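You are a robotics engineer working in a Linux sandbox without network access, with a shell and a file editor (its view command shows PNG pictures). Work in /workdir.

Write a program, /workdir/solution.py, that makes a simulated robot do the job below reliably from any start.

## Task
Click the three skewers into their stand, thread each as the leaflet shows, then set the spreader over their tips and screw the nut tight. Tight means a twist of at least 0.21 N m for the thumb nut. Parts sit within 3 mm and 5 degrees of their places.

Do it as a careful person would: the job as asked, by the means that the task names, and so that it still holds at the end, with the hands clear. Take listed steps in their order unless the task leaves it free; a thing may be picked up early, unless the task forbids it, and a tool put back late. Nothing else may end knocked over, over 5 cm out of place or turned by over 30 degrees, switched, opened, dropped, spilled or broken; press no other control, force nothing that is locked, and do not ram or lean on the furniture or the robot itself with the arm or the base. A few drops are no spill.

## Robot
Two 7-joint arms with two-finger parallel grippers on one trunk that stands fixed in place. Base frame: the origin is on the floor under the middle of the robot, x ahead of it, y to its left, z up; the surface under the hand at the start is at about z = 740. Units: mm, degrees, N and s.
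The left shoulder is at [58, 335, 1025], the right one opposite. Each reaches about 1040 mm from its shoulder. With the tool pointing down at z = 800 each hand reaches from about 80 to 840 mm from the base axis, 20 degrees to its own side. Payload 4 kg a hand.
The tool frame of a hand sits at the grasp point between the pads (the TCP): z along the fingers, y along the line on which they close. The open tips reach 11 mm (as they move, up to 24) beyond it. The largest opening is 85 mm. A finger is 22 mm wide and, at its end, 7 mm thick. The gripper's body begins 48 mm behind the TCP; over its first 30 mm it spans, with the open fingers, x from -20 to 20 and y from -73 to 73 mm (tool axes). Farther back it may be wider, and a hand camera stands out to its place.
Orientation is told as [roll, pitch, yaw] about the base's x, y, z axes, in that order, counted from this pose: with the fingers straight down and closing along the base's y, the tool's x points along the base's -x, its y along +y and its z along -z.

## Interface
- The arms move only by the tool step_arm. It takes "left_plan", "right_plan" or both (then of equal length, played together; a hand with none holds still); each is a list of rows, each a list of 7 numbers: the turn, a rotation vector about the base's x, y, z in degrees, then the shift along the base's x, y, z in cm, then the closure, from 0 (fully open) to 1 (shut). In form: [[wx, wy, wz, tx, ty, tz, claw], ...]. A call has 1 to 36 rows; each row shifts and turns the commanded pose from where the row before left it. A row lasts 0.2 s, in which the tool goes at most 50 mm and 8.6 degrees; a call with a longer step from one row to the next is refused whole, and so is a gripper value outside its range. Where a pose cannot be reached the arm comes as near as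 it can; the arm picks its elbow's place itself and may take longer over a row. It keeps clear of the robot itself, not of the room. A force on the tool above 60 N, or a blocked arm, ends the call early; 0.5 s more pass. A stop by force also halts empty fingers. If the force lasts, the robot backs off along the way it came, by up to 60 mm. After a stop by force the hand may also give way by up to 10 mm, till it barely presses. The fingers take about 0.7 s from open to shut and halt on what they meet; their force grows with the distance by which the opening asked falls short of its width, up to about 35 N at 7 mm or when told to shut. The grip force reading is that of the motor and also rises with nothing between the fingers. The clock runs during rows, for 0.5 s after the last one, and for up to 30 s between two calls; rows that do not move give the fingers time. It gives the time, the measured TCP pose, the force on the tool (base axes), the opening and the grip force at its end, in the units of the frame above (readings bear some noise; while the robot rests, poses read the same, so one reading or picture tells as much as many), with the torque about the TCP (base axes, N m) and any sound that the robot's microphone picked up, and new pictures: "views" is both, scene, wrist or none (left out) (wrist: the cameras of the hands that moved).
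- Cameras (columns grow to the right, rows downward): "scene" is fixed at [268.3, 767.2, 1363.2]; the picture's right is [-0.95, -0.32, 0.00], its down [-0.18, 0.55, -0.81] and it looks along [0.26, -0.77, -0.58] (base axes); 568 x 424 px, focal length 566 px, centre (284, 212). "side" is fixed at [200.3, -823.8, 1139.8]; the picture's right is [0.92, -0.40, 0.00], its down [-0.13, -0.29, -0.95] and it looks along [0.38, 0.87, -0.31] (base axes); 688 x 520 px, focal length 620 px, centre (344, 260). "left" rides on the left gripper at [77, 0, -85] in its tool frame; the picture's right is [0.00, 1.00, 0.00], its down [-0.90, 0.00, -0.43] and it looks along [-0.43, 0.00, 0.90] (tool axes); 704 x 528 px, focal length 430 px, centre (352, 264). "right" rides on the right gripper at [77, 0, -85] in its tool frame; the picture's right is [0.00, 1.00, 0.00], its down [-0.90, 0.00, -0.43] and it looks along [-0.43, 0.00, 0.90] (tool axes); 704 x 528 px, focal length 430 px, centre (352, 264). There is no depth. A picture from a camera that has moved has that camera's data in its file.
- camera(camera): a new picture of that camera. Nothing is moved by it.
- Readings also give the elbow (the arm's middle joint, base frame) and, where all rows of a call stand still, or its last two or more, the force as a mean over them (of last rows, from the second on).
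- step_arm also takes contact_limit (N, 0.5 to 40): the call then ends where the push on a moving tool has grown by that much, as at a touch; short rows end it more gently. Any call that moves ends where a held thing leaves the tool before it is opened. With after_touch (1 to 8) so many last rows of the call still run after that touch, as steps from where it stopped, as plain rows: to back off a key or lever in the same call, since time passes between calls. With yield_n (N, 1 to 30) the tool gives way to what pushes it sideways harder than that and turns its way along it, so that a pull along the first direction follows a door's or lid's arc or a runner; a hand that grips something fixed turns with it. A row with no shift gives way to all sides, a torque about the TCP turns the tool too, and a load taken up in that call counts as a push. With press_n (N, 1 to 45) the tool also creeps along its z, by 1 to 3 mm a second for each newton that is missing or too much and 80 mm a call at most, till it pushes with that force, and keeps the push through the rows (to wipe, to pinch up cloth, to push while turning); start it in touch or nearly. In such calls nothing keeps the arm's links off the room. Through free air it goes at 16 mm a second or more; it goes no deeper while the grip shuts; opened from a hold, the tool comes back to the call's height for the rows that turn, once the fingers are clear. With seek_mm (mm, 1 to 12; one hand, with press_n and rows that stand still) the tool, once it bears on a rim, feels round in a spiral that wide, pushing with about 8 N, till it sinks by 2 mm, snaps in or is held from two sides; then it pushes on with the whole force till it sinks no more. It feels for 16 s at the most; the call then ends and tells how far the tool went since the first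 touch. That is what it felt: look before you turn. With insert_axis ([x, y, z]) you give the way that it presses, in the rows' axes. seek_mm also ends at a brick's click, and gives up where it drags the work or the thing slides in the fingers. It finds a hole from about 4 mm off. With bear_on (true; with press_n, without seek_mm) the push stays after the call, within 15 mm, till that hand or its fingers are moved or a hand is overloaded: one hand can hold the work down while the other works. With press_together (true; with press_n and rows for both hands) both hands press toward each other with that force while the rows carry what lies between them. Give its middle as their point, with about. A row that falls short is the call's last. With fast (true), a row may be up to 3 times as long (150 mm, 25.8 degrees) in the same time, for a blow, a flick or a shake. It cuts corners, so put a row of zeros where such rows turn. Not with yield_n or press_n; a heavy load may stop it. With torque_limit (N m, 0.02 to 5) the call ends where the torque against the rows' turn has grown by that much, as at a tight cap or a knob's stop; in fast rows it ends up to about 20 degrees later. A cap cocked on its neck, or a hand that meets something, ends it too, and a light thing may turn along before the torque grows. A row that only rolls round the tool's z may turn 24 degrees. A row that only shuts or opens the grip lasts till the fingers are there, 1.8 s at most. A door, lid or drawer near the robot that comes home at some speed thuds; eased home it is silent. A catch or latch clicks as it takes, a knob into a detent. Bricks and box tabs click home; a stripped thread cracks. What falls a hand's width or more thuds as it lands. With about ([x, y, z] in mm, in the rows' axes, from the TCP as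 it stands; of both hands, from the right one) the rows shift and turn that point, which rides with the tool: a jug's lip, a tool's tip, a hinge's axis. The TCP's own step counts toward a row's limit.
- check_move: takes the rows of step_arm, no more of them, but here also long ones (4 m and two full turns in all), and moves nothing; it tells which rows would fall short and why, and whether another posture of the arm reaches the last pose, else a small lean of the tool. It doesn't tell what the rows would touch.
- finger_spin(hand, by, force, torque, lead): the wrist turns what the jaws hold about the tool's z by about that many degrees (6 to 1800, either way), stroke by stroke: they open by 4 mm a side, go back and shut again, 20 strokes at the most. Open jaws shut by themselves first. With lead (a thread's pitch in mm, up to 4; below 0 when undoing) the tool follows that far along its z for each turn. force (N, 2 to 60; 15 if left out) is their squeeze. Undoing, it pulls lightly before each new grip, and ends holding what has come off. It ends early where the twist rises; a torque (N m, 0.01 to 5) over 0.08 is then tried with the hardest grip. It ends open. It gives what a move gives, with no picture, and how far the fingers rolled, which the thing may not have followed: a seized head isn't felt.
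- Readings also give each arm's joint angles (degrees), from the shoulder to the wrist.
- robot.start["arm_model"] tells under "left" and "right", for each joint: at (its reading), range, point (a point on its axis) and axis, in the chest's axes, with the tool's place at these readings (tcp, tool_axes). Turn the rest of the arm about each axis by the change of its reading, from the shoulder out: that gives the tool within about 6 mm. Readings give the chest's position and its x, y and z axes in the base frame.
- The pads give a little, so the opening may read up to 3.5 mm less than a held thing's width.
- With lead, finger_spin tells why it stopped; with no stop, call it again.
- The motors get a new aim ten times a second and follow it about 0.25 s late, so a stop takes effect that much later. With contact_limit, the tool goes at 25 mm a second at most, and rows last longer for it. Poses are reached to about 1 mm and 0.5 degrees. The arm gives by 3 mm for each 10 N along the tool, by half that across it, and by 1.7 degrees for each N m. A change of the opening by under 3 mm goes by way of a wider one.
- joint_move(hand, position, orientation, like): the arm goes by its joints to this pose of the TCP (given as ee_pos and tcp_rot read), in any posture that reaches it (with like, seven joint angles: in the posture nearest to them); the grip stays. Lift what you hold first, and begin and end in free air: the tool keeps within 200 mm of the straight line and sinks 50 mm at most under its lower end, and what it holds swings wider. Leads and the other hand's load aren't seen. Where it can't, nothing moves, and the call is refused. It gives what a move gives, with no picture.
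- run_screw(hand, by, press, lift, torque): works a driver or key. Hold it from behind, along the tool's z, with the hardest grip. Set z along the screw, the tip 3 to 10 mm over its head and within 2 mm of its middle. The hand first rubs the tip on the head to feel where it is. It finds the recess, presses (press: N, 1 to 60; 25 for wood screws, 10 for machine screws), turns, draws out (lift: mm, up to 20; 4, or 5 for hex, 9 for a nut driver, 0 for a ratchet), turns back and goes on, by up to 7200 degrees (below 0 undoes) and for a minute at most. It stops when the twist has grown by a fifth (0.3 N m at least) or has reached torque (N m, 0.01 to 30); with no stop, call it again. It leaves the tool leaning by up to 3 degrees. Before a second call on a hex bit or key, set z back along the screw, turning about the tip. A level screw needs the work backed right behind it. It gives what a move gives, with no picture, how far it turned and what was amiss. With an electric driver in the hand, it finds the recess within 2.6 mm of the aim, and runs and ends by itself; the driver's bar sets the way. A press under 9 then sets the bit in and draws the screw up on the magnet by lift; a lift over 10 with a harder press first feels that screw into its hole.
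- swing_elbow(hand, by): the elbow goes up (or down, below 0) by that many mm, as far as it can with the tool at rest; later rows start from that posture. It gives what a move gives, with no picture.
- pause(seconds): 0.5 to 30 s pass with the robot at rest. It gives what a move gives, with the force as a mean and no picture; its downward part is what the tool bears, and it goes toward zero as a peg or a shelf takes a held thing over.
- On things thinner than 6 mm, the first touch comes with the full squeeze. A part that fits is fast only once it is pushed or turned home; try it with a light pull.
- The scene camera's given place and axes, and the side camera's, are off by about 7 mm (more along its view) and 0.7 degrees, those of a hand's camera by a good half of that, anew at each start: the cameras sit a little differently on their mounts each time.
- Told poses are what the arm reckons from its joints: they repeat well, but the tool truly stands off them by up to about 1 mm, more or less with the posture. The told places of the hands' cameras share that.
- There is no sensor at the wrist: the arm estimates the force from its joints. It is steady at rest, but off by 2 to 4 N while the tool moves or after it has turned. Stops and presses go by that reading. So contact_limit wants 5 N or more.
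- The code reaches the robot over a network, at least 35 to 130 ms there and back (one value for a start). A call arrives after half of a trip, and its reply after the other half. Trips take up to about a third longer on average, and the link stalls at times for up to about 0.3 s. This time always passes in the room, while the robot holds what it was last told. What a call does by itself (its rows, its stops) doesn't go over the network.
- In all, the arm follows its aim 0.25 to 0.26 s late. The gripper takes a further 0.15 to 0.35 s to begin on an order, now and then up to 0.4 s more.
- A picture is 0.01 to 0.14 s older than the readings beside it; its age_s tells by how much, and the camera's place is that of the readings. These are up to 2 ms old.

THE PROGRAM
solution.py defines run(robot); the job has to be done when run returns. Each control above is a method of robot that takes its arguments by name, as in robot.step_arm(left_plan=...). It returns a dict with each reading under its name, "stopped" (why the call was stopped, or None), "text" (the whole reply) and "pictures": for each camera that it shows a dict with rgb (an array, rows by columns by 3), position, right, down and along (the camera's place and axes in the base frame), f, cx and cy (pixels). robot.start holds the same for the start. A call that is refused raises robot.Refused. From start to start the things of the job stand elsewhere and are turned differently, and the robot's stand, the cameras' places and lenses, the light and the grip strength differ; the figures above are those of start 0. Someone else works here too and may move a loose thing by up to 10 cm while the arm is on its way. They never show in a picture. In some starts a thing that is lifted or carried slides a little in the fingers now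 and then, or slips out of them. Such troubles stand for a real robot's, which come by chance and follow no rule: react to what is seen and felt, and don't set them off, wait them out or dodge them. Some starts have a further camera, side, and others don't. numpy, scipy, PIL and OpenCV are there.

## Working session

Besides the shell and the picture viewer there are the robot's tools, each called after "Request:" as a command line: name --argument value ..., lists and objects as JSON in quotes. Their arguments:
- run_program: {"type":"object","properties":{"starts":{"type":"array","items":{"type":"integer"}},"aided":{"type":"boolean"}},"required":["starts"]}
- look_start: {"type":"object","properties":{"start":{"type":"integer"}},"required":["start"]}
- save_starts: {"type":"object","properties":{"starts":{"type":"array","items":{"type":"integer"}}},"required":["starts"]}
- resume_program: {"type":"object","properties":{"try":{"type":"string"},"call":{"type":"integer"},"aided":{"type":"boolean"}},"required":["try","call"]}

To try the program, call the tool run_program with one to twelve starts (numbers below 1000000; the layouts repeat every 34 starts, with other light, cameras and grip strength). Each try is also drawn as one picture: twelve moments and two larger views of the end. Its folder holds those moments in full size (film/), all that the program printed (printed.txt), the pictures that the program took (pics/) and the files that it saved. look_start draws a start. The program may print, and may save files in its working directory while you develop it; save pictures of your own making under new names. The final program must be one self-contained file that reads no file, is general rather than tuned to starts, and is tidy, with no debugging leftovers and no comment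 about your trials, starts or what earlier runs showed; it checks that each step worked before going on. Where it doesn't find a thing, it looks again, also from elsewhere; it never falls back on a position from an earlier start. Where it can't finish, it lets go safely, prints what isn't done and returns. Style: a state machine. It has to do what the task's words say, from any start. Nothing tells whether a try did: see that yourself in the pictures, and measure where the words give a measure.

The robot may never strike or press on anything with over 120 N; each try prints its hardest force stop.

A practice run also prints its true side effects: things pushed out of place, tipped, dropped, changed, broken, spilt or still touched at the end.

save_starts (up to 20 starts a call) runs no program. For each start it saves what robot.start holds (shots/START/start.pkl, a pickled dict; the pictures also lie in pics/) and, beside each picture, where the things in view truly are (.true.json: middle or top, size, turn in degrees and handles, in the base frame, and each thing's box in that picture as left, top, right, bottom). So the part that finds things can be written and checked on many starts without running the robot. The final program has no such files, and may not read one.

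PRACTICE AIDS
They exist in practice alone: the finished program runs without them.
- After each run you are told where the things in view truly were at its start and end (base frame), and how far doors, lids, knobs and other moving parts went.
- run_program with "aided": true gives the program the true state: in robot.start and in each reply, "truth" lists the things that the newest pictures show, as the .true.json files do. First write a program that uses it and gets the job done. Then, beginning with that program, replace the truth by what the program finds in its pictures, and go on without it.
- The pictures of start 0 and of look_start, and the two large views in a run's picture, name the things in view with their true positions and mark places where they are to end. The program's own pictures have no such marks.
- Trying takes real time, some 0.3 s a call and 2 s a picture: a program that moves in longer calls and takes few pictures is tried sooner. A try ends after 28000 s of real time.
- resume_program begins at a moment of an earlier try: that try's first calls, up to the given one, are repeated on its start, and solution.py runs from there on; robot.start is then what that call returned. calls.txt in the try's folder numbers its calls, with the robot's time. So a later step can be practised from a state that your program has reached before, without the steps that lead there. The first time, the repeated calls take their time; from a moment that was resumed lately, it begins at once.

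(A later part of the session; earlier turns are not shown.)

Request:
run_program --starts '[414,415,416,417,418,419,420,421,422,423,424,425]' --aided true

```text
start 414: the program ran to its end; ended at 1618 s after 571 calls; force stops 0; side effects: none; picture: runs/021_start414/film.png
truly, at the start (base frame, mm): skewer stand middle [631.0, 50.0, 817.0], turned -90.0 degrees; sausage round middle [488.0, 241.0, 750.0], turned -145.0 degrees; sausage round middle [574.0, 171.0, 756.0], turned 59.0 degrees; sausage round middle [643.0, 251.0, 756.0], turned 46.0 degrees; green pepper square middle [568.0, 259.0, 751.0], turned -44.0 degrees; green pepper square middle [456.0, 35.0, 745.0], turned 131.0 degrees; green pepper square middle [437.0, 104.0, 745.0], turned -175.0 degrees; curled shrimp middle [545.0, -159.0, 753.0], turned -61.0 degrees; curled shrimp middle [665.0, -81.0, 753.0], turned -5.0 degrees; curled shrimp middle [454.0, -186.0, 747.0], turned 38.0 degrees; red onion square middle [785.0, -144.0, 752.0], turned -86.0 degrees; red onion square middle [527.0, -226.0, 746.0], turned -176.0 degrees; red onion square middle [398.0, 27.0, 746.0], turned 72.0 degrees; cherry tomato middle [567.0, -79.0, 758.0], turned 57.0 degrees; cherry tomato middle [730.0, -214.0, 752.0], turned -47.0 degrees; cherry tomato middle [870.0, -212.0, 752.0], turned -53.0 degrees
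truly, at the end (base frame, mm): skewer stand middle [628.0, 49.0, 817.0], turned -86.0 degrees; sausage round middle [599.0, 94.0, 778.0], turned -145.0 degrees; sausage round middle [605.0, 4.0, 778.0], turned 82.0 degrees; sausage round middle [681.0, 53.0, 778.0], turned 50.0 degrees; green pepper square middle [680.0, 53.0, 794.0], turned 4.0 degrees; green pepper square middle [599.0, 94.0, 794.0], turned 123.0 degrees; green pepper square middle [604.0, 3.0, 794.0], turned 152.0 degrees; curled shrimp middle [602.0, 1.0, 806.0], turned 152.0 degrees; curled shrimp middle [682.0, 54.0, 806.0], turned -87.0 degrees; curled shrimp middle [597.0, 96.0, 806.0], turned 33.0 degrees; red onion square middle [604.0, 2.0, 818.0], turned -29.0 degrees; red onion square middle [599.0, 93.0, 817.0], turned -149.0 degrees; red onion square middle [680.0, 52.0, 818.0], turned -179.0 degrees; cherry tomato middle [605.0, 3.0, 836.0], turned 106.0 degrees; cherry tomato middle [680.0, 53.0, 836.0], turned -83.0 degrees; cherry tomato middle [599.0, 92.0, 836.0], turned -51.0 degrees
Setback: the pepper left the fingers.
Setback: the tomato left the fingers.
The skewers are threaded, the spreader is on and the nut is tight.

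start 415: the program ran to its end; ended at 1215 s after 428 calls; force stops 0; side effects: none; picture: runs/021_start415/film.png
truly, at the start (base frame, mm): skewer stand middle [581.0, 50.0, 817.0], turned -90.0 degrees; sausage round middle [479.0, -80.0, 756.0], turned 41.0 degrees; sausage round middle [431.0, 84.0, 750.0], turned 50.0 degrees; sausage round middle [398.0, 281.0, 750.0], turned -140.0 degrees; green pepper square middle [499.0, 188.0, 751.0], turned 113.0 degrees; green pepper square middle [627.0, 246.0, 751.0], turned -90.0 degrees; green pepper square middle [627.0, 184.0, 751.0], turned -81.0 degrees; curled shrimp middle [383.0, -82.0, 747.0], turned 69.0 degrees; curled shrimp middle [695.0, -237.0, 747.0], turned -38.0 degrees; curled shrimp middle [747.0, -99.0, 753.0], turned 63.0 degrees; red onion square middle [617.0, -99.0, 752.0], turned 8.0 degrees; red onion square middle [428.0, 200.0, 746.0], turned -127.0 degrees; red onion square middle [578.0, -211.0, 746.0], turned -130.0 degrees; cherry tomato middle [761.0, -215.0, 752.0], turned -161.0 degrees; cherry tomato middle [485.0, -153.0, 758.0], turned -159.0 degrees; cherry tomato middle [575.0, 163.0, 758.0], turned -88.0 degrees
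truly, at the end (base frame, mm): skewer stand middle [576.0, 49.0, 817.0], turned -91.0 degrees; sausage round middle [550.0, 95.0, 778.0], turned 52.0 degrees; sausage round middle [627.0, 47.0, 778.0], turned 42.0 degrees; sausage round middle [548.0, 4.0, 778.0], turned -129.0 degrees; green pepper square middle [627.0, 48.0, 794.0], turned 175.0 degrees; green pepper square middle [550.0, 4.0, 794.0], turned -31.0 degrees; green pepper square middle [550.0, 94.0, 794.0], turned -154.0 degrees; curled shrimp middle [550.0, 97.0, 806.0], turned 33.0 degrees; curled shrimp middle [631.0, 48.0, 806.0], turned -91.0 degrees; curled shrimp middle [547.0, 1.0, 806.0], turned 150.0 degrees; red onion square middle [628.0, 48.0, 818.0], turned 90.0 degrees; red onion square middle [550.0, 95.0, 818.0], turned -152.0 degrees; red onion square middle [549.0, 4.0, 817.0], turned -119.0 degrees; cherry tomato middle [628.0, 48.0, 836.0], turned 176.0 degrees; cherry tomato middle [550.0, 4.0, 836.0], turned -144.0 degrees; cherry tomato middle [551.0, 94.0, 836.0], turned -89.0 degrees
Setback: the pepper left the fingers.
The skewers are threaded, the spreader is on and the nut is tight.

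start 416: the program ran to its end; ended at 1625 s after 604 calls; force stops 0; side effects: none; picture: runs/021_start416/film.png
truly, at the start (base frame, mm): skewer stand middle [573.0, 51.0, 817.0], turned -93.0 degrees; sausage round middle [413.0, -11.0, 750.0], turned -100.0 degrees; sausage round middle [394.0, 145.0, 750.0], turned 136.0 degrees; sausage round middle [516.0, 257.0, 756.0], turned 74.0 degrees; green pepper square middle [373.0, 81.0, 745.0], turned -160.0 degrees; green pepper square middle [612.0, 258.0, 751.0], turned -87.0 degrees; green pepper square middle [615.0, 196.0, 751.0], turned -78.0 degrees; curled shrimp middle [386.0, -108.0, 747.0], turned -45.0 degrees; curled shrimp middle [542.0, -223.0, 747.0], turned -74.0 degrees; curled shrimp middle [412.0, -213.0, 747.0], turned 146.0 degrees; red onion square middle [729.0, -273.0, 746.0], turned 145.0 degrees; red onion square middle [696.0, -104.0, 752.0], turned -88.0 degrees; red onion square middle [652.0, -266.0, 746.0], turned -166.0 degrees; cherry tomato middle [619.0, -193.0, 752.0], turned 116.0 degrees; cherry tomato middle [689.0, -212.0, 752.0], turned -120.0 degrees; cherry tomato middle [564.0, -117.0, 758.0], turned 42.0 degrees
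truly, at the end (base frame, mm): skewer stand middle [571.0, 51.0, 817.0], turned -92.0 degrees; sausage round middle [622.0, 48.0, 778.0], turned -97.0 degrees; sausage round middle [543.0, 7.0, 778.0], turned 147.0 degrees; sausage round middle [548.0, 96.0, 778.0], turned 72.0 degrees; green pepper square middle [546.0, 97.0, 794.0], turned 119.0 degrees; green pepper square middle [543.0, 5.0, 794.0], turned -33.0 degrees; green pepper square middle [624.0, 48.0, 794.0], turned -98.0 degrees; curled shrimp middle [547.0, 100.0, 806.0], turned 25.0 degrees; curled shrimp middle [625.0, 47.0, 806.0], turned -97.0 degrees; curled shrimp middle [542.0, 3.0, 806.0], turned 149.0 degrees; red onion square middle [622.0, 47.0, 818.0], turned 88.0 degrees; red onion square middle [543.0, 6.0, 818.0], turned 60.0 degrees; red onion square middle [547.0, 96.0, 818.0], turned -64.0 degrees; cherry tomato middle [547.0, 96.0, 836.0], turned 148.0 degrees; cherry tomato middle [623.0, 49.0, 836.0], turned -167.0 degrees; cherry tomato middle [544.0, 7.0, 836.0], turned 43.0 degrees
Setback: the pepper left the fingers.
Setback: the stand is not in sight.
Setback: the stand is not in sight.
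Setback: the fingers did not get hold of the shrimp.
Setback: the onion left the fingers.
Setback: the onion left the fingers.
The skewers are threaded, the spreader is on and the nut is tight.

start 417: the program ran to its end; ended at 1336 s after 495 calls; force stops 0; side effects: none; picture: runs/021_start417/film.png
truly, at the start (base frame, mm): skewer stand middle [576.0, -47.0, 817.0], turned -91.0 degrees; sausage round middle [374.0, 102.0, 750.0], turned -143.0 degrees; sausage round middle [375.0, 211.0, 750.0], turned -176.0 degrees; sausage round middle [552.0, 91.0, 756.0], turned -10.0 degrees; green pepper square middle [553.0, -183.0, 751.0], turned 21.0 degrees; green pepper square middle [624.0, 178.0, 750.0], turned 133.0 degrees; green pepper square middle [490.0, 76.0, 751.0], turned -4.0 degrees; curled shrimp middle [366.0, -155.0, 747.0], turned 152.0 degrees; curled shrimp middle [686.0, -177.0, 753.0], turned -134.0 degrees; curled shrimp middle [382.0, -231.0, 747.0], turned 9.0 degrees; red onion square middle [550.0, -362.0, 746.0], turned 153.0 degrees; red onion square middle [483.0, -338.0, 746.0], turned 118.0 degrees; red onion square middle [745.0, -327.0, 746.0], turned 103.0 degrees; cherry tomato middle [415.0, -86.0, 752.0], turned 61.0 degrees; cherry tomato middle [621.0, -187.0, 758.0], turned 89.0 degrees; cherry tomato middle [497.0, -175.0, 758.0], turned -118.0 degrees
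truly, at the end (base frame, mm): skewer stand middle [574.0, -46.0, 817.0], turned -92.0 degrees; sausage round middle [550.0, 1.0, 778.0], turned 114.0 degrees; sausage round middle [546.0, -88.0, 778.0], turned -177.0 degrees; sausage round middle [626.0, -47.0, 778.0], turned -40.0 degrees; green pepper square middle [627.0, -47.0, 794.0], turned 10.0 degrees; green pepper square middle [546.0, -89.0, 794.0], turned 58.0 degrees; green pepper square middle [549.0, 0.0, 794.0], turned -154.0 degrees; curled shrimp middle [545.0, -90.0, 806.0], turned 148.0 degrees; curled shrimp middle [628.0, -47.0, 806.0], turned -89.0 degrees; curled shrimp middle [550.0, 3.0, 806.0], turned 27.0 degrees; red onion square middle [546.0, -89.0, 818.0], turned 147.0 degrees; red onion square middle [551.0, 0.0, 818.0], turned -153.0 degrees; red onion square middle [626.0, -47.0, 818.0], turned 91.0 degrees; cherry tomato middle [547.0, -90.0, 836.0], turned 25.0 degrees; cherry tomato middle [626.0, -47.0, 836.0], turned 57.0 degrees; cherry tomato middle [550.0, 0.0, 836.0], turned -135.0 degrees
Setback: the pepper left the fingers.
Setback: the fingers did not get hold of the shrimp.
Setback: the tomato left the fingers.
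Setback: the nut is not where it was seen.
The skewers are threaded, the spreader is on and the nut is tight.

start 418: the program ran to its end; ended at 1553 s after 564 calls; force stops 0; side effects: none; picture: runs/021_start418/film.png
truly, at the start (base frame, mm): skewer stand middle [581.0, 50.0, 817.0], turned -90.0 degrees; sausage round middle [404.0, 310.0, 750.0], turned -98.0 degrees; sausage round middle [501.0, 256.0, 756.0], turned 66.0 degrees; sausage round middle [359.0, 166.0, 750.0], turned 40.0 degrees; green pepper square middle [624.0, 247.0, 751.0], turned -91.0 degrees; green pepper square middle [563.0, 264.0, 751.0], turned -10.0 degrees; green pepper square middle [634.0, 186.0, 751.0], turned -80.0 degrees; curled shrimp middle [457.0, -200.0, 747.0], turned -143.0 degrees; curled shrimp middle [423.0, 8.0, 747.0], turned -18.0 degrees; curled shrimp middle [676.0, -165.0, 752.0], turned 20.0 degrees; red onion square middle [546.0, -223.0, 746.0], turned -106.0 degrees; red onion square middle [389.0, -119.0, 746.0], turned -159.0 degrees; red onion square middle [450.0, 90.0, 746.0], turned 31.0 degrees; cherry tomato middle [682.0, -282.0, 752.0], turned 61.0 degrees; cherry tomato middle [791.0, -272.0, 752.0], turned -91.0 degrees; cherry tomato middle [643.0, -69.0, 758.0], turned -12.0 degrees
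truly, at the end (base frame, mm): skewer stand middle [581.0, 48.0, 817.0], turned -90.0 degrees; sausage round middle [555.0, 92.0, 778.0], turned -102.0 degrees; sausage round middle [633.0, 48.0, 778.0], turned 91.0 degrees; sausage round middle [555.0, 3.0, 778.0], turned -2.0 degrees; green pepper square middle [632.0, 49.0, 794.0], turned -93.0 degrees; green pepper square middle [555.0, 94.0, 794.0], turned -61.0 degrees; green pepper square middle [556.0, 3.0, 794.0], turned 149.0 degrees; curled shrimp middle [555.0, 96.0, 806.0], turned 28.0 degrees; curled shrimp middle [635.0, 48.0, 806.0], turned -90.0 degrees; curled shrimp middle [554.0, 0.0, 806.0], turned 151.0 degrees; red onion square middle [556.0, 94.0, 818.0], turned -61.0 degrees; red onion square middle [555.0, 3.0, 817.0], turned -120.0 degrees; red onion square middle [634.0, 48.0, 818.0], turned 91.0 degrees; cherry tomato middle [556.0, 3.0, 836.0], turned 62.0 degrees; cherry tomato middle [555.0, 93.0, 836.0], turned -26.0 degrees; cherry tomato middle [633.0, 48.0, 836.0], turned -44.0 degrees
Setback: the fingers did not get hold of the shrimp.
Setback: the onion left the fingers.
Setback: the onion did not go onto its skewer.
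Setback: the onion left the fingers.
Setback: the nut left the fingers.
The skewers are threaded, the spreader is on and the nut is tight.

start 419: the program ran to its end; ended at 1818 s after 591 calls; force stops 0; side effects: none; picture: runs/021_start419/film.png
truly, at the start (base frame, mm): skewer stand middle [581.0, 0.0, 817.0], turned -90.0 degrees; sausage round middle [458.0, -73.0, 750.0], turned -41.0 degrees; sausage round middle [370.0, 143.0, 750.0], turned -26.0 degrees; sausage round middle [565.0, 186.0, 756.0], turned -104.0 degrees; green pepper square middle [386.0, 13.0, 745.0], turned 104.0 degrees; green pepper square middle [406.0, 254.0, 745.0], turned -96.0 degrees; green pepper square middle [714.0, -121.0, 751.0], turned -61.0 degrees; curled shrimp middle [401.0, -146.0, 747.0], turned -172.0 degrees; curled shrimp middle [724.0, -295.0, 747.0], turned -60.0 degrees; curled shrimp middle [530.0, -131.0, 753.0], turned 44.0 degrees; red onion square middle [484.0, -266.0, 746.0], turned -62.0 degrees; red onion square middle [553.0, -266.0, 746.0], turned 7.0 degrees; red onion square middle [638.0, -182.0, 752.0], turned 26.0 degrees; cherry tomato middle [398.0, -70.0, 752.0], turned 49.0 degrees; cherry tomato middle [654.0, -297.0, 752.0], turned -7.0 degrees; cherry tomato middle [546.0, -321.0, 752.0], turned -130.0 degrees
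truly, at the end (base frame, mm): skewer stand middle [587.0, -8.0, 817.0], turned -85.0 degrees; sausage round middle [564.0, -56.0, 778.0], turned -38.0 degrees; sausage round middle [554.0, 55.0, 767.0], turned -22.0 degrees; sausage round middle [638.0, -4.0, 778.0], turned -99.0 degrees; green pepper square middle [533.0, 83.0, 745.0], turned -66.0 degrees; green pepper square middle [564.0, -56.0, 794.0], turned 154.0 degrees; green pepper square middle [638.0, -3.0, 794.0], turned -86.0 degrees; curled shrimp middle [535.0, 23.0, 754.0], turned -29.0 degrees; curled shrimp middle [640.0, -4.0, 806.0], turned -87.0 degrees; curled shrimp middle [568.0, 96.0, 746.0], turned 22.0 degrees; red onion square middle [484.0, -266.0, 746.0], turned -62.0 degrees; red onion square middle [553.0, -266.0, 746.0], turned 7.0 degrees; red onion square middle [637.0, -183.0, 752.0], turned 27.0 degrees; cherry tomato middle [398.0, -70.0, 752.0], turned 49.0 degrees; cherry tomato middle [654.0, -297.0, 752.0], turned -7.0 degrees; cherry tomato middle [546.0, -321.0, 752.0], turned -130.0 degrees
Setback: the shrimp did not go onto its skewer.
Setback: the shrimp left the fingers.
Setback: the shrimp left the fingers.
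Setback: the fingers did not get hold of the shrimp.
Setback: the fingers met something above the shrimp.
Setback: the fingers met something above the shrimp.
Setback: the fingers met something above the shrimp.
Setback: the fingers did not get hold of the shrimp.
Setback: the fingers met something above the shrimp.
Setback: the fingers did not get hold of the shrimp.
Setback: the fingers met something above the shrimp.
Setback: the fingers did not get hold of the shrimp.
Setback: the fingers did not get hold of the shrimp.
Not done: shrimp (2), onion (3), tomato (3), spreader (1), nut (1)

start 420: the program ran to its end; ended at 1812 s after 653 calls; force stops 0; side effects: none; picture: runs/021_start420/film.png
truly, at the start (base frame, mm): skewer stand middle [584.0, -2.0, 817.0], turned -91.0 degrees; sausage round middle [575.0, 208.0, 756.0], turned -124.0 degrees; sausage round middle [503.0, 134.0, 756.0], turned -90.0 degrees; sausage round middle [384.0, 252.0, 750.0], turned 3.0 degrees; green pepper square middle [408.0, 162.0, 745.0], turned 114.0 degrees; green pepper square middle [439.0, 103.0, 745.0], turned -114.0 degrees; green pepper square middle [627.0, 134.0, 751.0], turned -81.0 degrees; curled shrimp middle [589.0, -260.0, 747.0], turned -56.0 degrees; curled shrimp middle [639.0, -129.0, 753.0], turned 64.0 degrees; curled shrimp middle [562.0, -135.0, 753.0], turned 119.0 degrees; red onion square middle [435.0, -13.0, 746.0], turned -156.0 degrees; red onion square middle [340.0, -124.0, 746.0], turned 60.0 degrees; red onion square middle [413.0, -180.0, 746.0], turned 113.0 degrees; cherry tomato middle [416.0, -253.0, 752.0], turned -18.0 degrees; cherry tomato middle [751.0, -286.0, 752.0], turned -137.0 degrees;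 cherry tomato middle [736.0, -149.0, 758.0], turned -69.0 degrees
truly, at the end (base frame, mm): skewer stand middle [581.0, -2.0, 817.0], turned -92.0 degrees; sausage round middle [556.0, 45.0, 778.0], turned -123.0 degrees; sausage round middle [633.0, -2.0, 778.0], turned -116.0 degrees; sausage round middle [553.0, -46.0, 778.0], turned 27.0 degrees; green pepper square middle [554.0, -46.0, 794.0], turned 59.0 degrees; green pepper square middle [555.0, 45.0, 794.0], turned -152.0 degrees; green pepper square middle [632.0, -3.0, 794.0], turned -94.0 degrees; curled shrimp middle [635.0, -3.0, 806.0], turned -91.0 degrees; curled shrimp middle [556.0, 46.0, 806.0], turned 29.0 degrees; curled shrimp middle [552.0, -48.0, 806.0], turned 150.0 degrees; red onion square middle [634.0, -3.0, 818.0], turned -179.0 degrees; red onion square middle [553.0, -46.0, 818.0], turned -32.0 degrees; red onion square middle [556.0, 45.0, 818.0], turned 120.0 degrees; cherry tomato middle [555.0, -46.0, 836.0], turned 43.0 degrees; cherry tomato middle [556.0, 43.0, 836.0], turned -50.0 degrees; cherry tomato middle [633.0, -3.0, 836.0], turned -70.0 degrees
Setback: the skewer left the fingers.
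Setback: the pepper left the fingers.
Setback: the pepper is not where it was seen.
Setback: the pepper left the fingers.
Setback: the stand is not in sight.
Setback: the pepper left the fingers.
Setback: the onion left the fingers.
Setback: the fingers did not get hold of the nut.
Setback: the fingers did not get hold of the nut.
The skewers are threaded, the spreader is on and the nut is tight.

start 421: the program ran to its end; ended at 1035 s after 368 calls; force stops 0; side effects: none; picture: runs/021_start421/film.png
truly, at the start (base frame, mm): skewer stand middle [631.0, 50.0, 817.0], turned -90.0 degrees; sausage round middle [432.0, -25.0, 750.0], turned -161.0 degrees; sausage round middle [508.0, 48.0, 750.0], turned -29.0 degrees; sausage round middle [444.0, 84.0, 750.0], turned 58.0 degrees; green pepper square middle [460.0, 240.0, 745.0], turned 63.0 degrees; green pepper square middle [548.0, 210.0, 751.0], turned -26.0 degrees; green pepper square middle [669.0, 228.0, 751.0], turned -82.0 degrees; curled shrimp middle [519.0, -224.0, 747.0], turned -38.0 degrees; curled shrimp middle [677.0, -222.0, 747.0], turned -174.0 degrees; curled shrimp middle [759.0, -241.0, 747.0], turned -3.0 degrees; red onion square middle [453.0, -135.0, 746.0], turned -118.0 degrees; red onion square middle [807.0, -99.0, 752.0], turned 155.0 degrees; red onion square middle [677.0, -112.0, 752.0], turned -109.0 degrees; cherry tomato middle [678.0, 171.0, 758.0], turned 177.0 degrees; cherry tomato middle [615.0, -154.0, 758.0], turned 70.0 degrees; cherry tomato middle [593.0, -232.0, 752.0], turned 74.0 degrees
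truly, at the end (base frame, mm): skewer stand middle [631.0, 50.0, 817.0], turned -90.0 degrees; sausage round middle [604.0, 4.0, 778.0], turned -129.0 degrees; sausage round middle [684.0, 50.0, 778.0], turned -24.0 degrees; sausage round middle [605.0, 95.0, 778.0], turned 63.0 degrees; green pepper square middle [604.0, 96.0, 794.0], turned 28.0 degrees; green pepper square middle [683.0, 51.0, 794.0], turned 0.0 degrees; green pepper square middle [604.0, 5.0, 794.0], turned -120.0 degrees; curled shrimp middle [685.0, 49.0, 806.0], turned -91.0 degrees; curled shrimp middle [605.0, 97.0, 806.0], turned 28.0 degrees; curled shrimp middle [602.0, 3.0, 806.0], turned 151.0 degrees; red onion square middle [684.0, 49.0, 818.0], turned 1.0 degrees; red onion square middle [604.0, 5.0, 818.0], turned -120.0 degrees; red onion square middle [605.0, 96.0, 818.0], turned -153.0 degrees; cherry tomato middle [605.0, 95.0, 836.0], turned 163.0 degrees; cherry tomato middle [682.0, 50.0, 836.0], turned 43.0 degrees; cherry tomato middle [605.0, 5.0, 836.0], turned 135.0 degrees
The skewers are threaded, the spreader is on and the nut is tight.

start 422: the program ran to its end; ended at 1035 s after 374 calls; force stops 0; side effects: none; picture: runs/021_start422/film.png
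truly, at the start (base frame, mm): skewer stand middle [581.0, 0.0, 817.0], turned -90.0 degrees; sausage round middle [503.0, 196.0, 756.0], turned -99.0 degrees; sausage round middle [503.0, 134.0, 756.0], turned -90.0 degrees; sausage round middle [603.0, 230.0, 755.0], turned 10.0 degrees; green pepper square middle [609.0, 130.0, 751.0], turned 64.0 degrees; green pepper square middle [338.0, 225.0, 745.0], turned -57.0 degrees; green pepper square middle [420.0, 174.0, 745.0], turned 69.0 degrees; curled shrimp middle [729.0, -127.0, 753.0], turned -128.0 degrees; curled shrimp middle [627.0, -143.0, 753.0], turned 148.0 degrees; curled shrimp middle [411.0, 44.0, 747.0], turned 152.0 degrees; red onion square middle [370.0, -86.0, 746.0], turned -69.0 degrees; red onion square middle [440.0, -140.0, 746.0], turned -71.0 degrees; red onion square middle [594.0, -204.0, 752.0], turned 104.0 degrees; cherry tomato middle [741.0, -188.0, 758.0], turned 167.0 degrees; cherry tomato middle [579.0, -282.0, 752.0], turned 91.0 degrees; cherry tomato middle [652.0, -280.0, 752.0], turned -10.0 degrees
truly, at the end (base frame, mm): skewer stand middle [581.0, 0.0, 817.0], turned -90.0 degrees; sausage round middle [555.0, 45.0, 778.0], turned -99.0 degrees; sausage round middle [633.0, 0.0, 778.0], turned -67.0 degrees; sausage round middle [555.0, -44.0, 778.0], turned 7.0 degrees; green pepper square middle [633.0, 0.0, 794.0], turned 88.0 degrees; green pepper square middle [555.0, -44.0, 794.0], turned -120.0 degrees; green pepper square middle [555.0, 45.0, 794.0], turned 30.0 degrees; curled shrimp middle [552.0, -46.0, 806.0], turned 149.0 degrees; curled shrimp middle [556.0, 48.0, 806.0], turned 28.0 degrees; curled shrimp middle [635.0, 0.0, 806.0], turned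 -90.0 degrees; red onion square middle [555.0, 46.0, 818.0], turned -61.0 degrees; red onion square middle [555.0, -45.0, 818.0], turned -32.0 degrees; red onion square middle [634.0, 0.0, 818.0], turned 88.0 degrees; cherry tomato middle [555.0, -44.0, 836.0], turned 162.0 degrees; cherry tomato middle [633.0, 0.0, 836.0], turned 73.0 degrees; cherry tomato middle [555.0, 45.0, 836.0], turned 54.0 degrees
The skewers are threaded, the spreader is on and the nut is tight.

start 423: the program ran to its end; ended at 1258 s after 434 calls; force stops 0; side effects: none; picture: runs/021_start423/film.png
truly, at the start (base frame, mm): skewer stand middle [631.0, 0.0, 817.0], turned -90.0 degrees; sausage round middle [486.0, 35.0, 750.0], turned 176.0 degrees; sausage round middle [574.0, 200.0, 756.0], turned -58.0 degrees; sausage round middle [428.0, -44.0, 750.0], turned 82.0 degrees; green pepper square middle [390.0, 116.0, 745.0], turned -25.0 degrees; green pepper square middle [665.0, 124.0, 751.0], turned 179.0 degrees; green pepper square middle [453.0, 201.0, 745.0], turned -173.0 degrees; curled shrimp middle [670.0, -126.0, 753.0], turned 120.0 degrees; curled shrimp middle [471.0, -172.0, 747.0], turned 169.0 degrees; curled shrimp middle [461.0, -110.0, 747.0], turned 83.0 degrees; red onion square middle [753.0, -111.0, 752.0], turned -8.0 degrees; red onion square middle [631.0, 187.0, 752.0], turned -115.0 degrees; red onion square middle [565.0, -199.0, 752.0], turned -171.0 degrees; cherry tomato middle [830.0, -272.0, 752.0], turned 150.0 degrees; cherry tomato middle [526.0, -275.0, 752.0], turned -108.0 degrees; cherry tomato middle [689.0, -295.0, 752.0], turned -126.0 degrees
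truly, at the end (base frame, mm): skewer stand middle [629.0, 0.0, 817.0], turned -90.0 degrees; sausage round middle [682.0, 1.0, 778.0], turned 96.0 degrees; sausage round middle [603.0, 46.0, 778.0], turned -71.0 degrees; sausage round middle [604.0, -44.0, 778.0], turned 90.0 degrees; green pepper square middle [604.0, -46.0, 794.0], turned -31.0 degrees; green pepper square middle [682.0, 0.0, 794.0], turned -93.0 degrees; green pepper square middle [603.0, 45.0, 794.0], turned 122.0 degrees; curled shrimp middle [603.0, 49.0, 806.0], turned 28.0 degrees; curled shrimp middle [601.0, -47.0, 806.0], turned 149.0 degrees; curled shrimp middle [683.0, -1.0, 806.0], turned -95.0 degrees; red onion square middle [682.0, 0.0, 818.0], turned 2.0 degrees; red onion square middle [604.0, 46.0, 818.0], turned -149.0 degrees; red onion square middle [603.0, -44.0, 817.0], turned -119.0 degrees; cherry tomato middle [604.0, -45.0, 836.0], turned -166.0 degrees; cherry tomato middle [603.0, 45.0, 836.0], turned -59.0 degrees; cherry tomato middle [680.0, 0.0, 836.0], turned -155.0 degrees
Setback: the stand is not in sight.
Setback: the shrimp is not where it was seen.
Setback: the fingers did not get hold of the shrimp.
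The skewers are threaded, the spreader is on and the nut is tight.

start 424: the program ran to its end; ended at 1273 s after 474 calls; force stops 0; side effects: none; picture: runs/021_start424/film.png
truly, at the start (base frame, mm): skewer stand middle [581.0, 100.0, 817.0], turned -90.0 degrees; sausage round middle [423.0, 37.0, 750.0], turned 119.0 degrees; sausage round middle [461.0, 164.0, 750.0], turned -76.0 degrees; sausage round middle [519.0, 318.0, 756.0], turned 176.0 degrees; green pepper square middle [355.0, 237.0, 745.0], turned -137.0 degrees; green pepper square middle [620.0, 237.0, 751.0], turned 13.0 degrees; green pepper square middle [403.0, 389.0, 745.0], turned 141.0 degrees; curled shrimp middle [666.0, -196.0, 747.0], turned -125.0 degrees; curled shrimp middle [373.0, -87.0, 747.0], turned -79.0 degrees; curled shrimp middle [500.0, -72.0, 753.0], turned 85.0 degrees; red onion square middle [433.0, 106.0, 746.0], turned 171.0 degrees; red onion square middle [456.0, -220.0, 746.0], turned 157.0 degrees; red onion square middle [815.0, -156.0, 746.0], turned -26.0 degrees; cherry tomato middle [597.0, -39.0, 758.0], turned -84.0 degrees; cherry tomato middle [689.0, -26.0, 758.0], turned 0.0 degrees; cherry tomato middle [539.0, -18.0, 758.0], turned -12.0 degrees
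truly, at the end (base frame, mm): skewer stand middle [580.0, 102.0, 817.0], turned -89.0 degrees; sausage round middle [633.0, 103.0, 778.0], turned 138.0 degrees; sausage round middle [552.0, 146.0, 778.0], turned -110.0 degrees; sausage round middle [555.0, 57.0, 778.0], turned -179.0 degrees; green pepper square middle [555.0, 55.0, 794.0], turned 149.0 degrees; green pepper square middle [633.0, 103.0, 794.0], turned 89.0 degrees; green pepper square middle [553.0, 147.0, 794.0], turned 120.0 degrees; curled shrimp middle [553.0, 55.0, 806.0], turned 148.0 degrees; curled shrimp middle [634.0, 103.0, 806.0], turned -79.0 degrees; curled shrimp middle [554.0, 149.0, 806.0], turned 32.0 degrees; red onion square middle [633.0, 102.0, 818.0], turned 179.0 degrees; red onion square middle [553.0, 147.0, 818.0], turned -151.0 degrees; red onion square middle [554.0, 56.0, 818.0], turned -31.0 degrees; cherry tomato middle [553.0, 146.0, 836.0], turned -114.0 degrees; cherry tomato middle [632.0, 103.0, 836.0], turned 31.0 degrees; cherry tomato middle [555.0, 57.0, 836.0], turned -23.0 degrees
Setback: the sausage did not go onto its skewer.
Setback: the fingers did not get hold of the shrimp.
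The skewers are threaded, the spreader is on and the nut is tight.

start 425: the program ran to its end; ended at 1244 s after 443 calls; force stops 0; side effects: none; picture: runs/021_start425/film.png
truly, at the start (base frame, mm): skewer stand middle [584.0, 53.0, 817.0], turned -91.0 degrees; sausage round middle [366.0, 74.0, 750.0], turned -128.0 degrees; sausage round middle [598.0, 234.0, 756.0], turned -66.0 degrees; sausage round middle [449.0, 66.0, 750.0], turned 18.0 degrees; green pepper square middle [514.0, 282.0, 749.0], turned -85.0 degrees; green pepper square middle [402.0, 330.0, 745.0], turned 11.0 degrees; green pepper square middle [561.0, 176.0, 751.0], turned -76.0 degrees; curled shrimp middle [753.0, -226.0, 747.0], turned 117.0 degrees; curled shrimp middle [364.0, -6.0, 747.0], turned -163.0 degrees; curled shrimp middle [435.0, -75.0, 747.0], turned 65.0 degrees; red onion square middle [715.0, -75.0, 752.0], turned 106.0 degrees; red onion square middle [847.0, -229.0, 746.0], turned -58.0 degrees; red onion square middle [698.0, -156.0, 752.0], turned 166.0 degrees; cherry tomato middle [650.0, -89.0, 758.0], turned 43.0 degrees; cherry tomato middle [487.0, -253.0, 752.0], turned -20.0 degrees; cherry tomato middle [690.0, -215.0, 752.0], turned -169.0 degrees
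truly, at the end (base frame, mm): skewer stand middle [584.0, 53.0, 817.0], turned -91.0 degrees; sausage round middle [557.0, 8.0, 778.0], turned -101.0 degrees; sausage round middle [635.0, 52.0, 778.0], turned -73.0 degrees; sausage round middle [560.0, 99.0, 778.0], turned 19.0 degrees; green pepper square middle [558.0, 8.0, 794.0], turned -120.0 degrees; green pepper square middle [637.0, 53.0, 794.0], turned -1.0 degrees; green pepper square middle [559.0, 99.0, 794.0], turned -62.0 degrees; curled shrimp middle [553.0, 6.0, 806.0], turned 147.0 degrees; curled shrimp middle [638.0, 51.0, 806.0], turned -91.0 degrees; curled shrimp middle [559.0, 101.0, 806.0], turned 29.0 degrees; red onion square middle [556.0, 9.0, 817.0], turned 60.0 degrees; red onion square middle [559.0, 99.0, 818.0], turned -61.0 degrees; red onion square middle [637.0, 51.0, 818.0], turned 88.0 degrees; cherry tomato middle [636.0, 52.0, 836.0], turned 10.0 degrees; cherry tomato middle [558.0, 8.0, 836.0], turned -19.0 degrees; cherry tomato middle [559.0, 98.0, 836.0], turned -111.0 degrees
Setback: the onion is not where it was seen.
Setback: the onion left the fingers.
Setback: the stand is not in sight.
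The skewers are threaded, the spreader is on and the nut is tight.
```

```bash
cd /workdir; grep -n -B32 -A12 "did not go onto" runs/021_start419/log.txt | cut -c1-330
```

```text
352-   #191 426.1 r n1 [630.3, 0.4, 829.3] F [-2.1, 1.0, -0.2] op 50.0 j [ 33  52   1  64   5  54 -34] 
353-== check [9 shrimp] cpu 58
354-   #192 427.3 r n3 [630.5, 0.3, 933.1] F [0.4, -0.8, -1.6] op 49.6 j [ 33  47   1  56   4  68 -33] 
355-   #193 429.0 r n3 views=wrist [630.7, 0.4, 933.4] F [-0.3, -1.1, -0.7] op 85.2 j [ 33  47   1  56   4  68 -33] 
356-  find_seated: from [631.    0.7 805.5] yaw -90.1 lean 0.0 TRUE green pepper s[632.0, 1.0, 794.0]y-91.0t0 curled shrimp[634.0, 0.0, 806.0]y-91.0t0 -> [51.1 -0.2 68.1] yaw -90.9 lean 0.5 | fits ([580.4   0.6 739.8] yaw -0.1 lean 0.0 s0.58) ([580.4   0.6 739.8] yaw -0.1 lean 0.0 s0.58) ([580.4   0.5 739.8] yaw -0.1 lean 0.0 s0
357-== choose [10 shrimp] cpu 60
358-== approach [10 shrimp] cpu 60
359-  grasp left cost 1.39 [ 532.2 -132.8  769. ] yaw 133.1 lean 10.2 to -48 open 66 thing [ 531.7 -133.5  752.5] yaw 43.1 lean 0.2 hold z 16.5  
360-   #194 434.4 r n14 [479.6, -429.4, 1009.4] F [1.3, 2.2, -1.8] op 85.2 j [-10  18   3  91  -1  70  14] 
361-   #195 438.4 l n17 [489.0, -173.1, 934.7] F [1.6, 0.6, -0.9] op 85.2 j [ 43  47 -14  57  12  66  -9] 
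362-   #196 439.6 l n3 views=wrist [488.6, -173.0, 935.0] F [1.4, 0.0, -1.0] op 85.2 j [ 43  46 -14  58  12  66  -9] 
363-== close_in [10 shrimp] cpu 64
364-   #197 445.6 l n7 [532.7, -133.3, 816.2] F [1.8, -0.9, 0.3] op 66.0 j [ 37  53 -13  67  13  50  -5] 
365-   #198 446.8 l n3 views=wrist [532.4, -132.9, 816.0] F [2.1, -0.8, -0.5] op 66.0 j [ 37  53 -13  67  13  50  -5] 
366-  measure: from shrimp [ 531.4 -132.6  752.4] yaw 45.6 lean 0.3 s0.91 TRUE curled shrimp[530.0, -131.0, 753.0]y44.0t0 -> [ 531.9 -133.2  752.5] yaw 44.7 lean 0.0 | fits ([ 531.4 -132.7  750.9] yaw 46.6 lean 1.5 s0.89) ([ 531.9 -133.2  752.5] yaw 44.7 lean 0.0 s0.87)
367-== take [10 shrimp] cpu 64
368-  grasp left cost 1.23 [ 532.4 -132.5  769. ] yaw 134.7 lean 10.0 to -45 open 66 thing [ 531.9 -133.2  752.5] yaw 44.7 lean 0.0 hold z 16.5  
369-   #199 448.1 l n2 [532.3, -132.1, 797.1] F [2.0, -0.1, 0.4] op 66.0 j [ 37  55 -13  67  14  48  -8] 
370-   #200 449.9 l n6 contact_limit=8 [532.2, -132.2, 767.3] F [0.7, 0.1, 1.1] op 66.0 j [ 37  57 -13  68  15  45  -8] 
371-   #201 452.0 l n1 [533.3, -132.1, 770.0] F [0.9, 1.2, 1.8] op 40.0 j [ 37  57 -13  68  15  45  -8] 
372-   #202 453.1 l n3 [532.1, -132.2, 804.6] F [1.3, -0.7, -2.0] op 40.0 j [ 37  54 -13  67  14  49  -8] 
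373-== carry [10 shrimp] cpu 65
374-   #203 455.5 l n9 [555.2, 45.1, 934.8] F [-0.7, -0.8, -0.4] op 40.0 j [ 13  37 -22  79  10  57  24] 
375-== align [10 shrimp] cpu 65
376-  placing cost 0.14 [555.4  45.4 832.2] yaw 119.9 lean 10.0 to -60
377-   #204 456.6 l n3 views=wrist [555.7, 45.5, 934.8] F [-0.8, -0.2, -1.0] op 40.0 j [ 13  37 -22  78  10  57  24] 
378-  measure_held: from shrimp [555.   44.9 918.3] yaw 29.8 lean 0.3 TRUE curled shrimp[555.0, 47.0, 917.0]y30.0t0 -> [556.6  43.9 918.3] yaw 27.7 lean 0.3 | fits ([556.6  43.9 918.3] yaw 27.7 lean 0.3 s0.87) ([555.3  45.3 914.2] yaw 29.9 lean 6.1 to -56 s0.92)
379-  track_stand: from [580.1   0.8 740. ] yaw -0.1 lean 0.0 TRUE skewer stand[581.0, 0.0, 817.0]y-90.0t0 -> True | fits ([580.5   1.3 739.7] yaw -0.1 lean 0.0 s0.75) ([580.5   1.3 739.7] yaw -0.1 lean 0.0 s0.75) ([580.5   1.3 739.7] yaw -0.1 lean 0.0 s0.74) ([580.5   1.3 739.7] yaw -0.1 lean 0.0 s0.75) ([580.4   1.3 739.7] yaw
380-   #205 458.9 l n2 [554.5, 47.3, 936.0] F [-0.5, -0.6, -0.9] op 40.0 j [ 14  36 -21  79  10  57  21] 
381-== thread [10 shrimp] cpu 66
382-  placing cost 0.23 [554.   47.  831.1] yaw 122.0 lean 10.0 to -58
383-   #206 461.3 l n21 contact_limit=8 [554.1, 47.1, 895.4] F [0.7, 0.8, -1.3] op 3.6 j [ 14  38 -20  83  11  51  21] {'stopped': 'stopped in row 10 (left hand): the held thing left the tool;'}
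384:!! SETBACK the shrimp did not go onto its skewer
385-== recover [10 shrimp] cpu 66
386-   #207 462.3 l n2 [554.6, 48.0, 935.3] F [1.0, 0.3, -1.9] op 2.0 j [ 14  36 -21  79  10  57  21] {'heard': 'pop'}
387-!! SETBACK the shrimp left the fingers
388-== recover [10 shrimp] cpu 66
389-== inspect [10 shrimp] cpu 66
390-   #208 465.8 l n11 [480.0, 429.3, 1009.5] F [1.1, -0.2, 1.7] op 1.5 j [-16  19  -3  90   1  71  12] 
391-   #209 470.1 r n17 [491.3, -89.4, 948.3] F [0.1, -1.0, 0.0] op 85.2 j [  33   23   14   99  -21   49 -122] 
392-   #210 471.2 r n3 views=wrist [491.3, -89.4, 948.6] F [-0.6, -1.2, -1.3] op 85.2 j [  33   23   14   99  -21   49 -122] 
393-  find_seated: from [555.   45.5 805.5] yaw 29.9 lean 0.0 TRUE  -> None | fits ([582.2   1.6 739.7] yaw -0.5 lean 0.0 s0.47) ([582.1   1.6 739.7] yaw -0.4 lean 0.0 s0.46) ([582.2   1.6 739.7] yaw -0.5 lean 0.0 s0.47) ([582.1   1.6 739.7] yaw -0.4 lean 0.0 s0.46) ([582.2   1.6 739.7] yaw -0.4 lean 0.0 s0.46) ([554.3  46.1 806
394-   #211 475.6 r n2 [516.1, -98.8, 949.1] F [0.3, 0.1, -1.2] op 85.2 j [  27   26   11   93  -22   54 -110] 
395-   #212 476.8 r n3 views=wrist [516.1, -98.9, 949.2] F [-1.4, 1.7, -1.3] op 85.2 j [  27   26   11   93  -22   54 -110] 
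396-  find_seated: from [555.   45.5 805.5] yaw 29.9 lean 0.0 TRUE  -> None | fits ([581.7   1.7 739.7] yaw -0.3 lean 0.0 s0.46) ([581.7   1.7 739.6] yaw -0.3 lean 0.0 s0.46) ([581.7   1.7 739.7] yaw -0.4 lean 0.0 s0.46) ([581.7   1.7 739.7] yaw -0.3 lean 0.0 s0.46) ([581.8   1.7 739.7] yaw -0.4 lean 0.0 s0.46) ([554.4  45.5 805
```

```bash
cd /workdir; for s in 418 424; do grep -n -B9 -A4 "did not go onto" runs/021_start$s/log.txt | cut -c1-300; echo; done
```

```text
653-   #363 859.0 r n3 views=wrist [552.2, -2.3, 938.2] F [-1.0, -0.3, -0.5] op 29.6 j [ 10  31 -21  96 -11  29  42] 
654-  measure_held: from onion [554.4   1.7 916.1] yaw -29.5 lean 0.3 TRUE red onion squa[557.0, 7.0, 912.0]y-114.0t178 -> [554.7   0.6 910.3] yaw -22.6 lean 42.6 to 63 | fits ([554.5   1.1 916.1] yaw -27.4 lean 0.3 s0.35) ([554.7   0.6 910.3] yaw -22.6 lean 42.6 to 63 s0.64)
655-  track_stand: from [581.3  47.6 740. ] yaw 0.2 lean 0.0 TRUE skewer stand[581.0, 48.0, 817.0]y-90.0t0 -> True | fits ([580.   47.4 739.6] yaw 0.2 lean 0.0 s0.55) ([580.   47.5 739.6] yaw 0.5 lean 0.0 s0.57) ([580.   47.5 739.6] yaw 0.5 lean 0.0 s0.56) ([578.5  43.9 739.9] yaw -2.9 lean 0.0 s0.5
656-   #364 864.0 r n15 [557.0, -20.1, 943.3] F [0.3, 1.2, -1.5] op 29.6 j [-19  73 -55  66 -19  71 106] 
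657-== thread [14 onion] cpu 153
658-  placing cost 8.34 [557.1 -20.3 836.5] yaw -67.8 lean 72.8 to 113
659-  INJECTED ASKEW -7
660-   #365 865.0 r n2 [553.3, -20.9, 944.3] F [1.6, 2.1, -1.0] op 29.6 j [-23  71 -56  76 -22  60 107] 
661-   #366 867.8 r n22 contact_limit=8 [554.3, -21.3, 901.6] F [0.0, -2.3, -1.3] op 29.1 j [-23  75 -55  76 -20  59 110] {'stopped': 'stopped in row 11 (right hand): the force on the tool change'}
662:!! SETBACK the onion did not go onto its skewer
663-== recover [14 onion] cpu 153
664-   #367 869.0 r n3 [554.4, -21.1, 943.2] F [-1.2, -1.3, -0.9] op 29.1 j [-23  71 -57  76 -22  60 107] 
665-== search [14 onion] cpu 153
666-   #368 874.2 r n23 [480.3, -430.0, 1009.5] F [-3.7, -1.4, 0.6] op 29.1 j [-21  19 -10  90   3  70  10] 

160-== align [3 sausage] cpu 32
161-  placing cost 1.26 [626.3 102.  829.7] yaw 165.5 lean 13.8 to -13
162-   #97 223.9 l n3 views=wrist [626.6, 101.8, 935.2] F [-1.9, 1.9, -0.3] op 33.7 j [ 21  36  -2  77   4  52 -11] 
163-  measure_held: from sausage [632.  100.4 923.1] yaw 0.1 lean 0.2 TRUE sausage round[631.0, 101.0, 921.0]y119.0t14 -> [632.  100.4 923.1] yaw 1.0 lean 0.2 | fits ([632.  100.4 923.1] yaw 1.0 lean 0.2 s0.85) ([632.  100.5 923.2] yaw -0.4 lean 0.7 s0.87)
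164-  track_stand: from [579.7 100.5 740. ] yaw 0.1 lean 0.0 TRUE skewer stand[581.0, 100.0, 817.0]y-90.0t0 -> True | fits ([579.6 100.4 739.6] yaw 0.1 lean 0.0 s0.90) ([579.6 100.4 739.6] yaw 0.2 lean 0.0 s0.90) ([579.6 100.4 739.6] yaw 0.1 lean 0.0 s0.90) ([579.6 100.4 739.6] yaw 0.1 lean 0.0 s0.9
165-   #98 225.6 l n2 [626.6, 102.1, 935.3] F [-1.3, 0.7, -2.3] op 33.7 j [ 21  36  -2  77   5  52 -10] 
166-== thread [3 sausage] cpu 33
167-  placing cost 0.59 [626.2 102.1 834.4] yaw 164.6 lean 13.8 to -14
168-   #99 229.0 l n21 contact_limit=8 [627.6, 102.3, 876.4] F [1.6, 0.4, 0.8] op 33.7 j [ 21  40  -2  81   5  44 -11] {'stopped': 'stopped in row 15 (left hand): the force on the tool changed'}
169:!! SETBACK the sausage did not go onto its skewer
170-== recover [3 sausage] cpu 33
171-   #100 230.2 l n3 [626.4, 102.4, 936.1] F [-1.1, -0.8, 2.5] op 33.7 j [ 21  36  -2  77   4  52 -10] 
172-== search [3 sausage] cpu 33
173-   #101 233.4 l n10 [478.4, 429.3, 1010.6] F [-0.9, 0.7, 2.8] op 33.7 j [-11  18   3  90  -1  71  14] 
```

```bash
cd /workdir; for s in 416 420 423 425; do echo "--- $s"; grep -n -B6 "not in sight" runs/021_start$s/log.txt | grep -v " #" | cut -c1-260; done; cd dev; python t94.py 021 | grep -v "^(" | cut -c1-200
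```

```text
--- 416
387-== align [8 pepper] cpu 86
388-  placing cost 1.31 [547.   14.8 874.1] yaw 56.6 lean 40.0 to -123
390-  measure_held: from pepper [542.7   9.  914.5] yaw 56.7 lean 0.3 TRUE green pepper s[543.0, 8.0, 916.0]y-123.0t9 -> [542.    8.5 914.5] yaw 56.8 lean 0.3 | fits ([542.    8.5 914.5] yaw 56.8 lean 0.3 s0.90) ([542.2   8.5 914.8] yaw 56.6 lean 6.2 to -121 s
391-  track_stand: from [571.5  52.  740. ] yaw -3.4 lean 0.0 TRUE skewer stand[573.0, 52.0, 817.0]y-93.0t0 -> False | fits ([571.2  51.5 740. ] yaw -2.0 lean 0.0 s0.72) ([571.1  51.5 740. ] yaw -2.1 lean 0.0 s0.72) ([571.1  51.4 740. ] yaw -2.5 lean 0.0 s0.72
392:!! SETBACK the stand is not in sight
--
409-== align [8 pepper] cpu 97
410-  placing cost 1.44 [547.3  16.9 874.1] yaw 56.5 lean 40.0 to -124
412-  measure_held: from pepper [541.8  10.2 915.2] yaw 56.7 lean 0.2 TRUE green pepper s[543.0, 10.0, 916.0]y-124.0t10 -> [541.8  10.2 915.2] yaw 56.7 lean 0.2 | fits ([541.8  10.2 915.2] yaw 56.7 lean 0.2 s0.92) ([541.9  10.2 914.9] yaw 56.6 lean 0.4 s0.94)
413-  track_stand: from [571.1  53.6 740. ] yaw -3.4 lean 0.0 TRUE skewer stand[573.0, 52.0, 817.0]y-93.0t0 -> False | fits ([571.2  51.3 740. ] yaw -1.7 lean 0.0 s0.73) ([571.1  51.3 740. ] yaw -1.9 lean 0.0 s0.73) ([571.1  51.3 740. ] yaw -1.8 lean 0.0 s0.73
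414:!! SETBACK the stand is not in sight
--- 420
512-== align [8 pepper] cpu 152
513-  placing cost 1.08 [556.8 -42.6 866.4] yaw 59.2 lean 30.0 to -121
515-  measure_held: from pepper [554.1 -45.3 915.1] yaw -120.7 lean 0.2 TRUE green pepper s[554.0, -45.0, 914.0]y-29.0t180 -> [553.9 -45.2 915.1] yaw -118.8 lean 0.2 | fits ([553.9 -45.2 915.1] yaw -118.8 lean 0.2 s0.88) ([553.8 -45.2 915.4] yaw -118.9 lean 5.
516-  track_stand: from [581.1  -1.7 740. ] yaw -0.8 lean 0.0 TRUE skewer stand[581.0, -2.0, 817.0]y-92.0t0 -> False | fits ([581.8  -1.4 740.1] yaw -0.6 lean 0.0 s0.79) ([581.8  -1.4 740.1] yaw -0.5 lean 0.0 s0.79) ([581.8  -1.4 740.1] yaw -0.6 lean 0.0 s0.79
517:!! SETBACK the stand is not in sight
--- 423
251-== align [6 pepper] cpu 42
252-  placing cost 0.73 [678.3   0.5 866.4] yaw -179.6 lean 30.0 to 0
254-  measure_held: from pepper [682.8   0.4 915.1] yaw 90.2 lean 0.3 TRUE green pepper s[685.0, 1.0, 915.0]y-88.0t13 -> [685.1   0.6 915.1] yaw 91.6 lean 0.3 | fits ([685.1   0.6 915.1] yaw 91.6 lean 0.3 s0.86) ([684.7   0.8 915. ] yaw 91.7 lean 11.3 to 180 s
255-  track_stand: from [630.7   0.2 740. ] yaw 0.4 lean 0.0 TRUE skewer stand[631.0, 1.0, 817.0]y-90.0t0 -> False | fits ([631.3   0.3 739.8] yaw 0.2 lean 0.0 s0.90) ([631.3   0.3 739.8] yaw 0.2 lean 0.0 s0.90) ([631.3   0.3 739.8] yaw 0.2 lean 0.0 s0.90) ([6
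256:!! SETBACK the stand is not in sight
--- 425
538-== align [13 onion] cpu 112
539-  placing cost 0.65 [561.1  93.8 866.4] yaw -61.2 lean 30.0 to 119
541-  measure_held: from onion [559.4  98.6 916.2] yaw 118.7 lean 0.0 TRUE red onion squa[559.0, 99.0, 916.0]y28.0t0 -> [559.   98.5 916.2] yaw 120.2 lean 0.0 | fits ([559.   98.5 916.2] yaw 120.2 lean 0.0 s0.89) ([559.   98.5 916.3] yaw 120.3 lean 1.1 s0.88)
542-  track_stand: from [584.1  51.  740. ] yaw -1.2 lean 0.0 TRUE skewer stand[584.0, 53.0, 817.0]y-91.0t0 -> False | fits ([584.4  52.  739.9] yaw -3.3 lean 0.0 s0.69) ([584.4  52.  739.9] yaw -49.2 lean 0.0 s0.74) ([584.4  52.  739.9] yaw -49.1 lean 0.0 s0.
543:!! SETBACK the stand is not in sight
415 pepper 0 -4@tip7:pep
415 pepper 2 +1@thr2:pep= -1@str5:pep= -14@str6:pep=
415 onion 0 -6@str6:oni=
416 pepper 0 -1@car2:pep -1@tip6:pep +1@tip7:pep -2@str5:shr= -1@str6:shr= -2@tip7:oni +2@tip8:oni +1@sta1:nut -1@tig1:nut
416 shrimp 0 +3@thr2:shr= +4@str6:shr= -1@rec1:shr= -1@rec2:shr= +30@str7:shr= +3@str6:shr= -30@str7:shr= -1@str8:shr= -3@str5:shr= -9@str6:shr= -2@tip7:oni +2@tip8:oni
416 onion 0 +2@thr3:oni= +1@str5:oni= -10@str6:oni= +2@tip8:oni
416 onion 1 -10@str7:oni=
417 pepper 0 -1@thr2:pep= -1@str5:shr= +3@str6:shr= -1@str7:shr= +1@str5:shr= +5@str6:shr= +3@str7:shr= -10@tip7:tom +12@tip8:tom +1@set1:spr
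417 shrimp 0 +1@str6:shr= -4@str7:shr= +3@str6:shr= +7@str7:shr= -3@str8:shr= +6@tip7:tom -3@tip8:tom +1@set1:spr
417 onion 0 +7@tip7:tom -3@tip8:tom +1@sta1:nut
417 onion 1 +1@thr3:oni= -12@str6:oni= -1@str7:oni= -11@tip7:tom +11@tip8:tom
418 pepper 0 -2@str5:pep= +7@str6:pep= -2@str7:pep= +4@str6:pep= -1@str7:pep= -1@tip6:oni
418 pepper 2 -1@str6:pep= +9@str7:pep= +15@tip6:oni= -15@tip7:oni=
419 shrimp 1 +21@thr1:shr= -26@tak4:shr=
420 pepper 0 +8@str6:pep= -1@str7:pep= -1@sta1:nut +1@tig1:nut
420 shrimp 1 -1@thr2:shr= +1@str6:shr= -4@str7:shr= -1@sta1:nut +1@tig1:nut
421 onion 2 -8@str6:oni=
422 pepper 1 -9@str6:pep=
422 shrimp 1 -3@thr2:shr= -1@tig1:nut
422 onion 2 -11@str6:oni=
423 pepper 0 -5@thr2:pep= +5@str8:pep= +1@str9:pep= -4@str5:shr= -1@rec1:shr=
423 shrimp 0 -4@thr2:shr= -1@rec1:shr=
423 shrimp 2 -1@thr3:shr= -1@str5:shr= -8@str6:shr=
423 onion 1 +3@str6:oni= +1@tig1:nut
424 onion 2 -8@str6:oni= -1@tig1:nut
```

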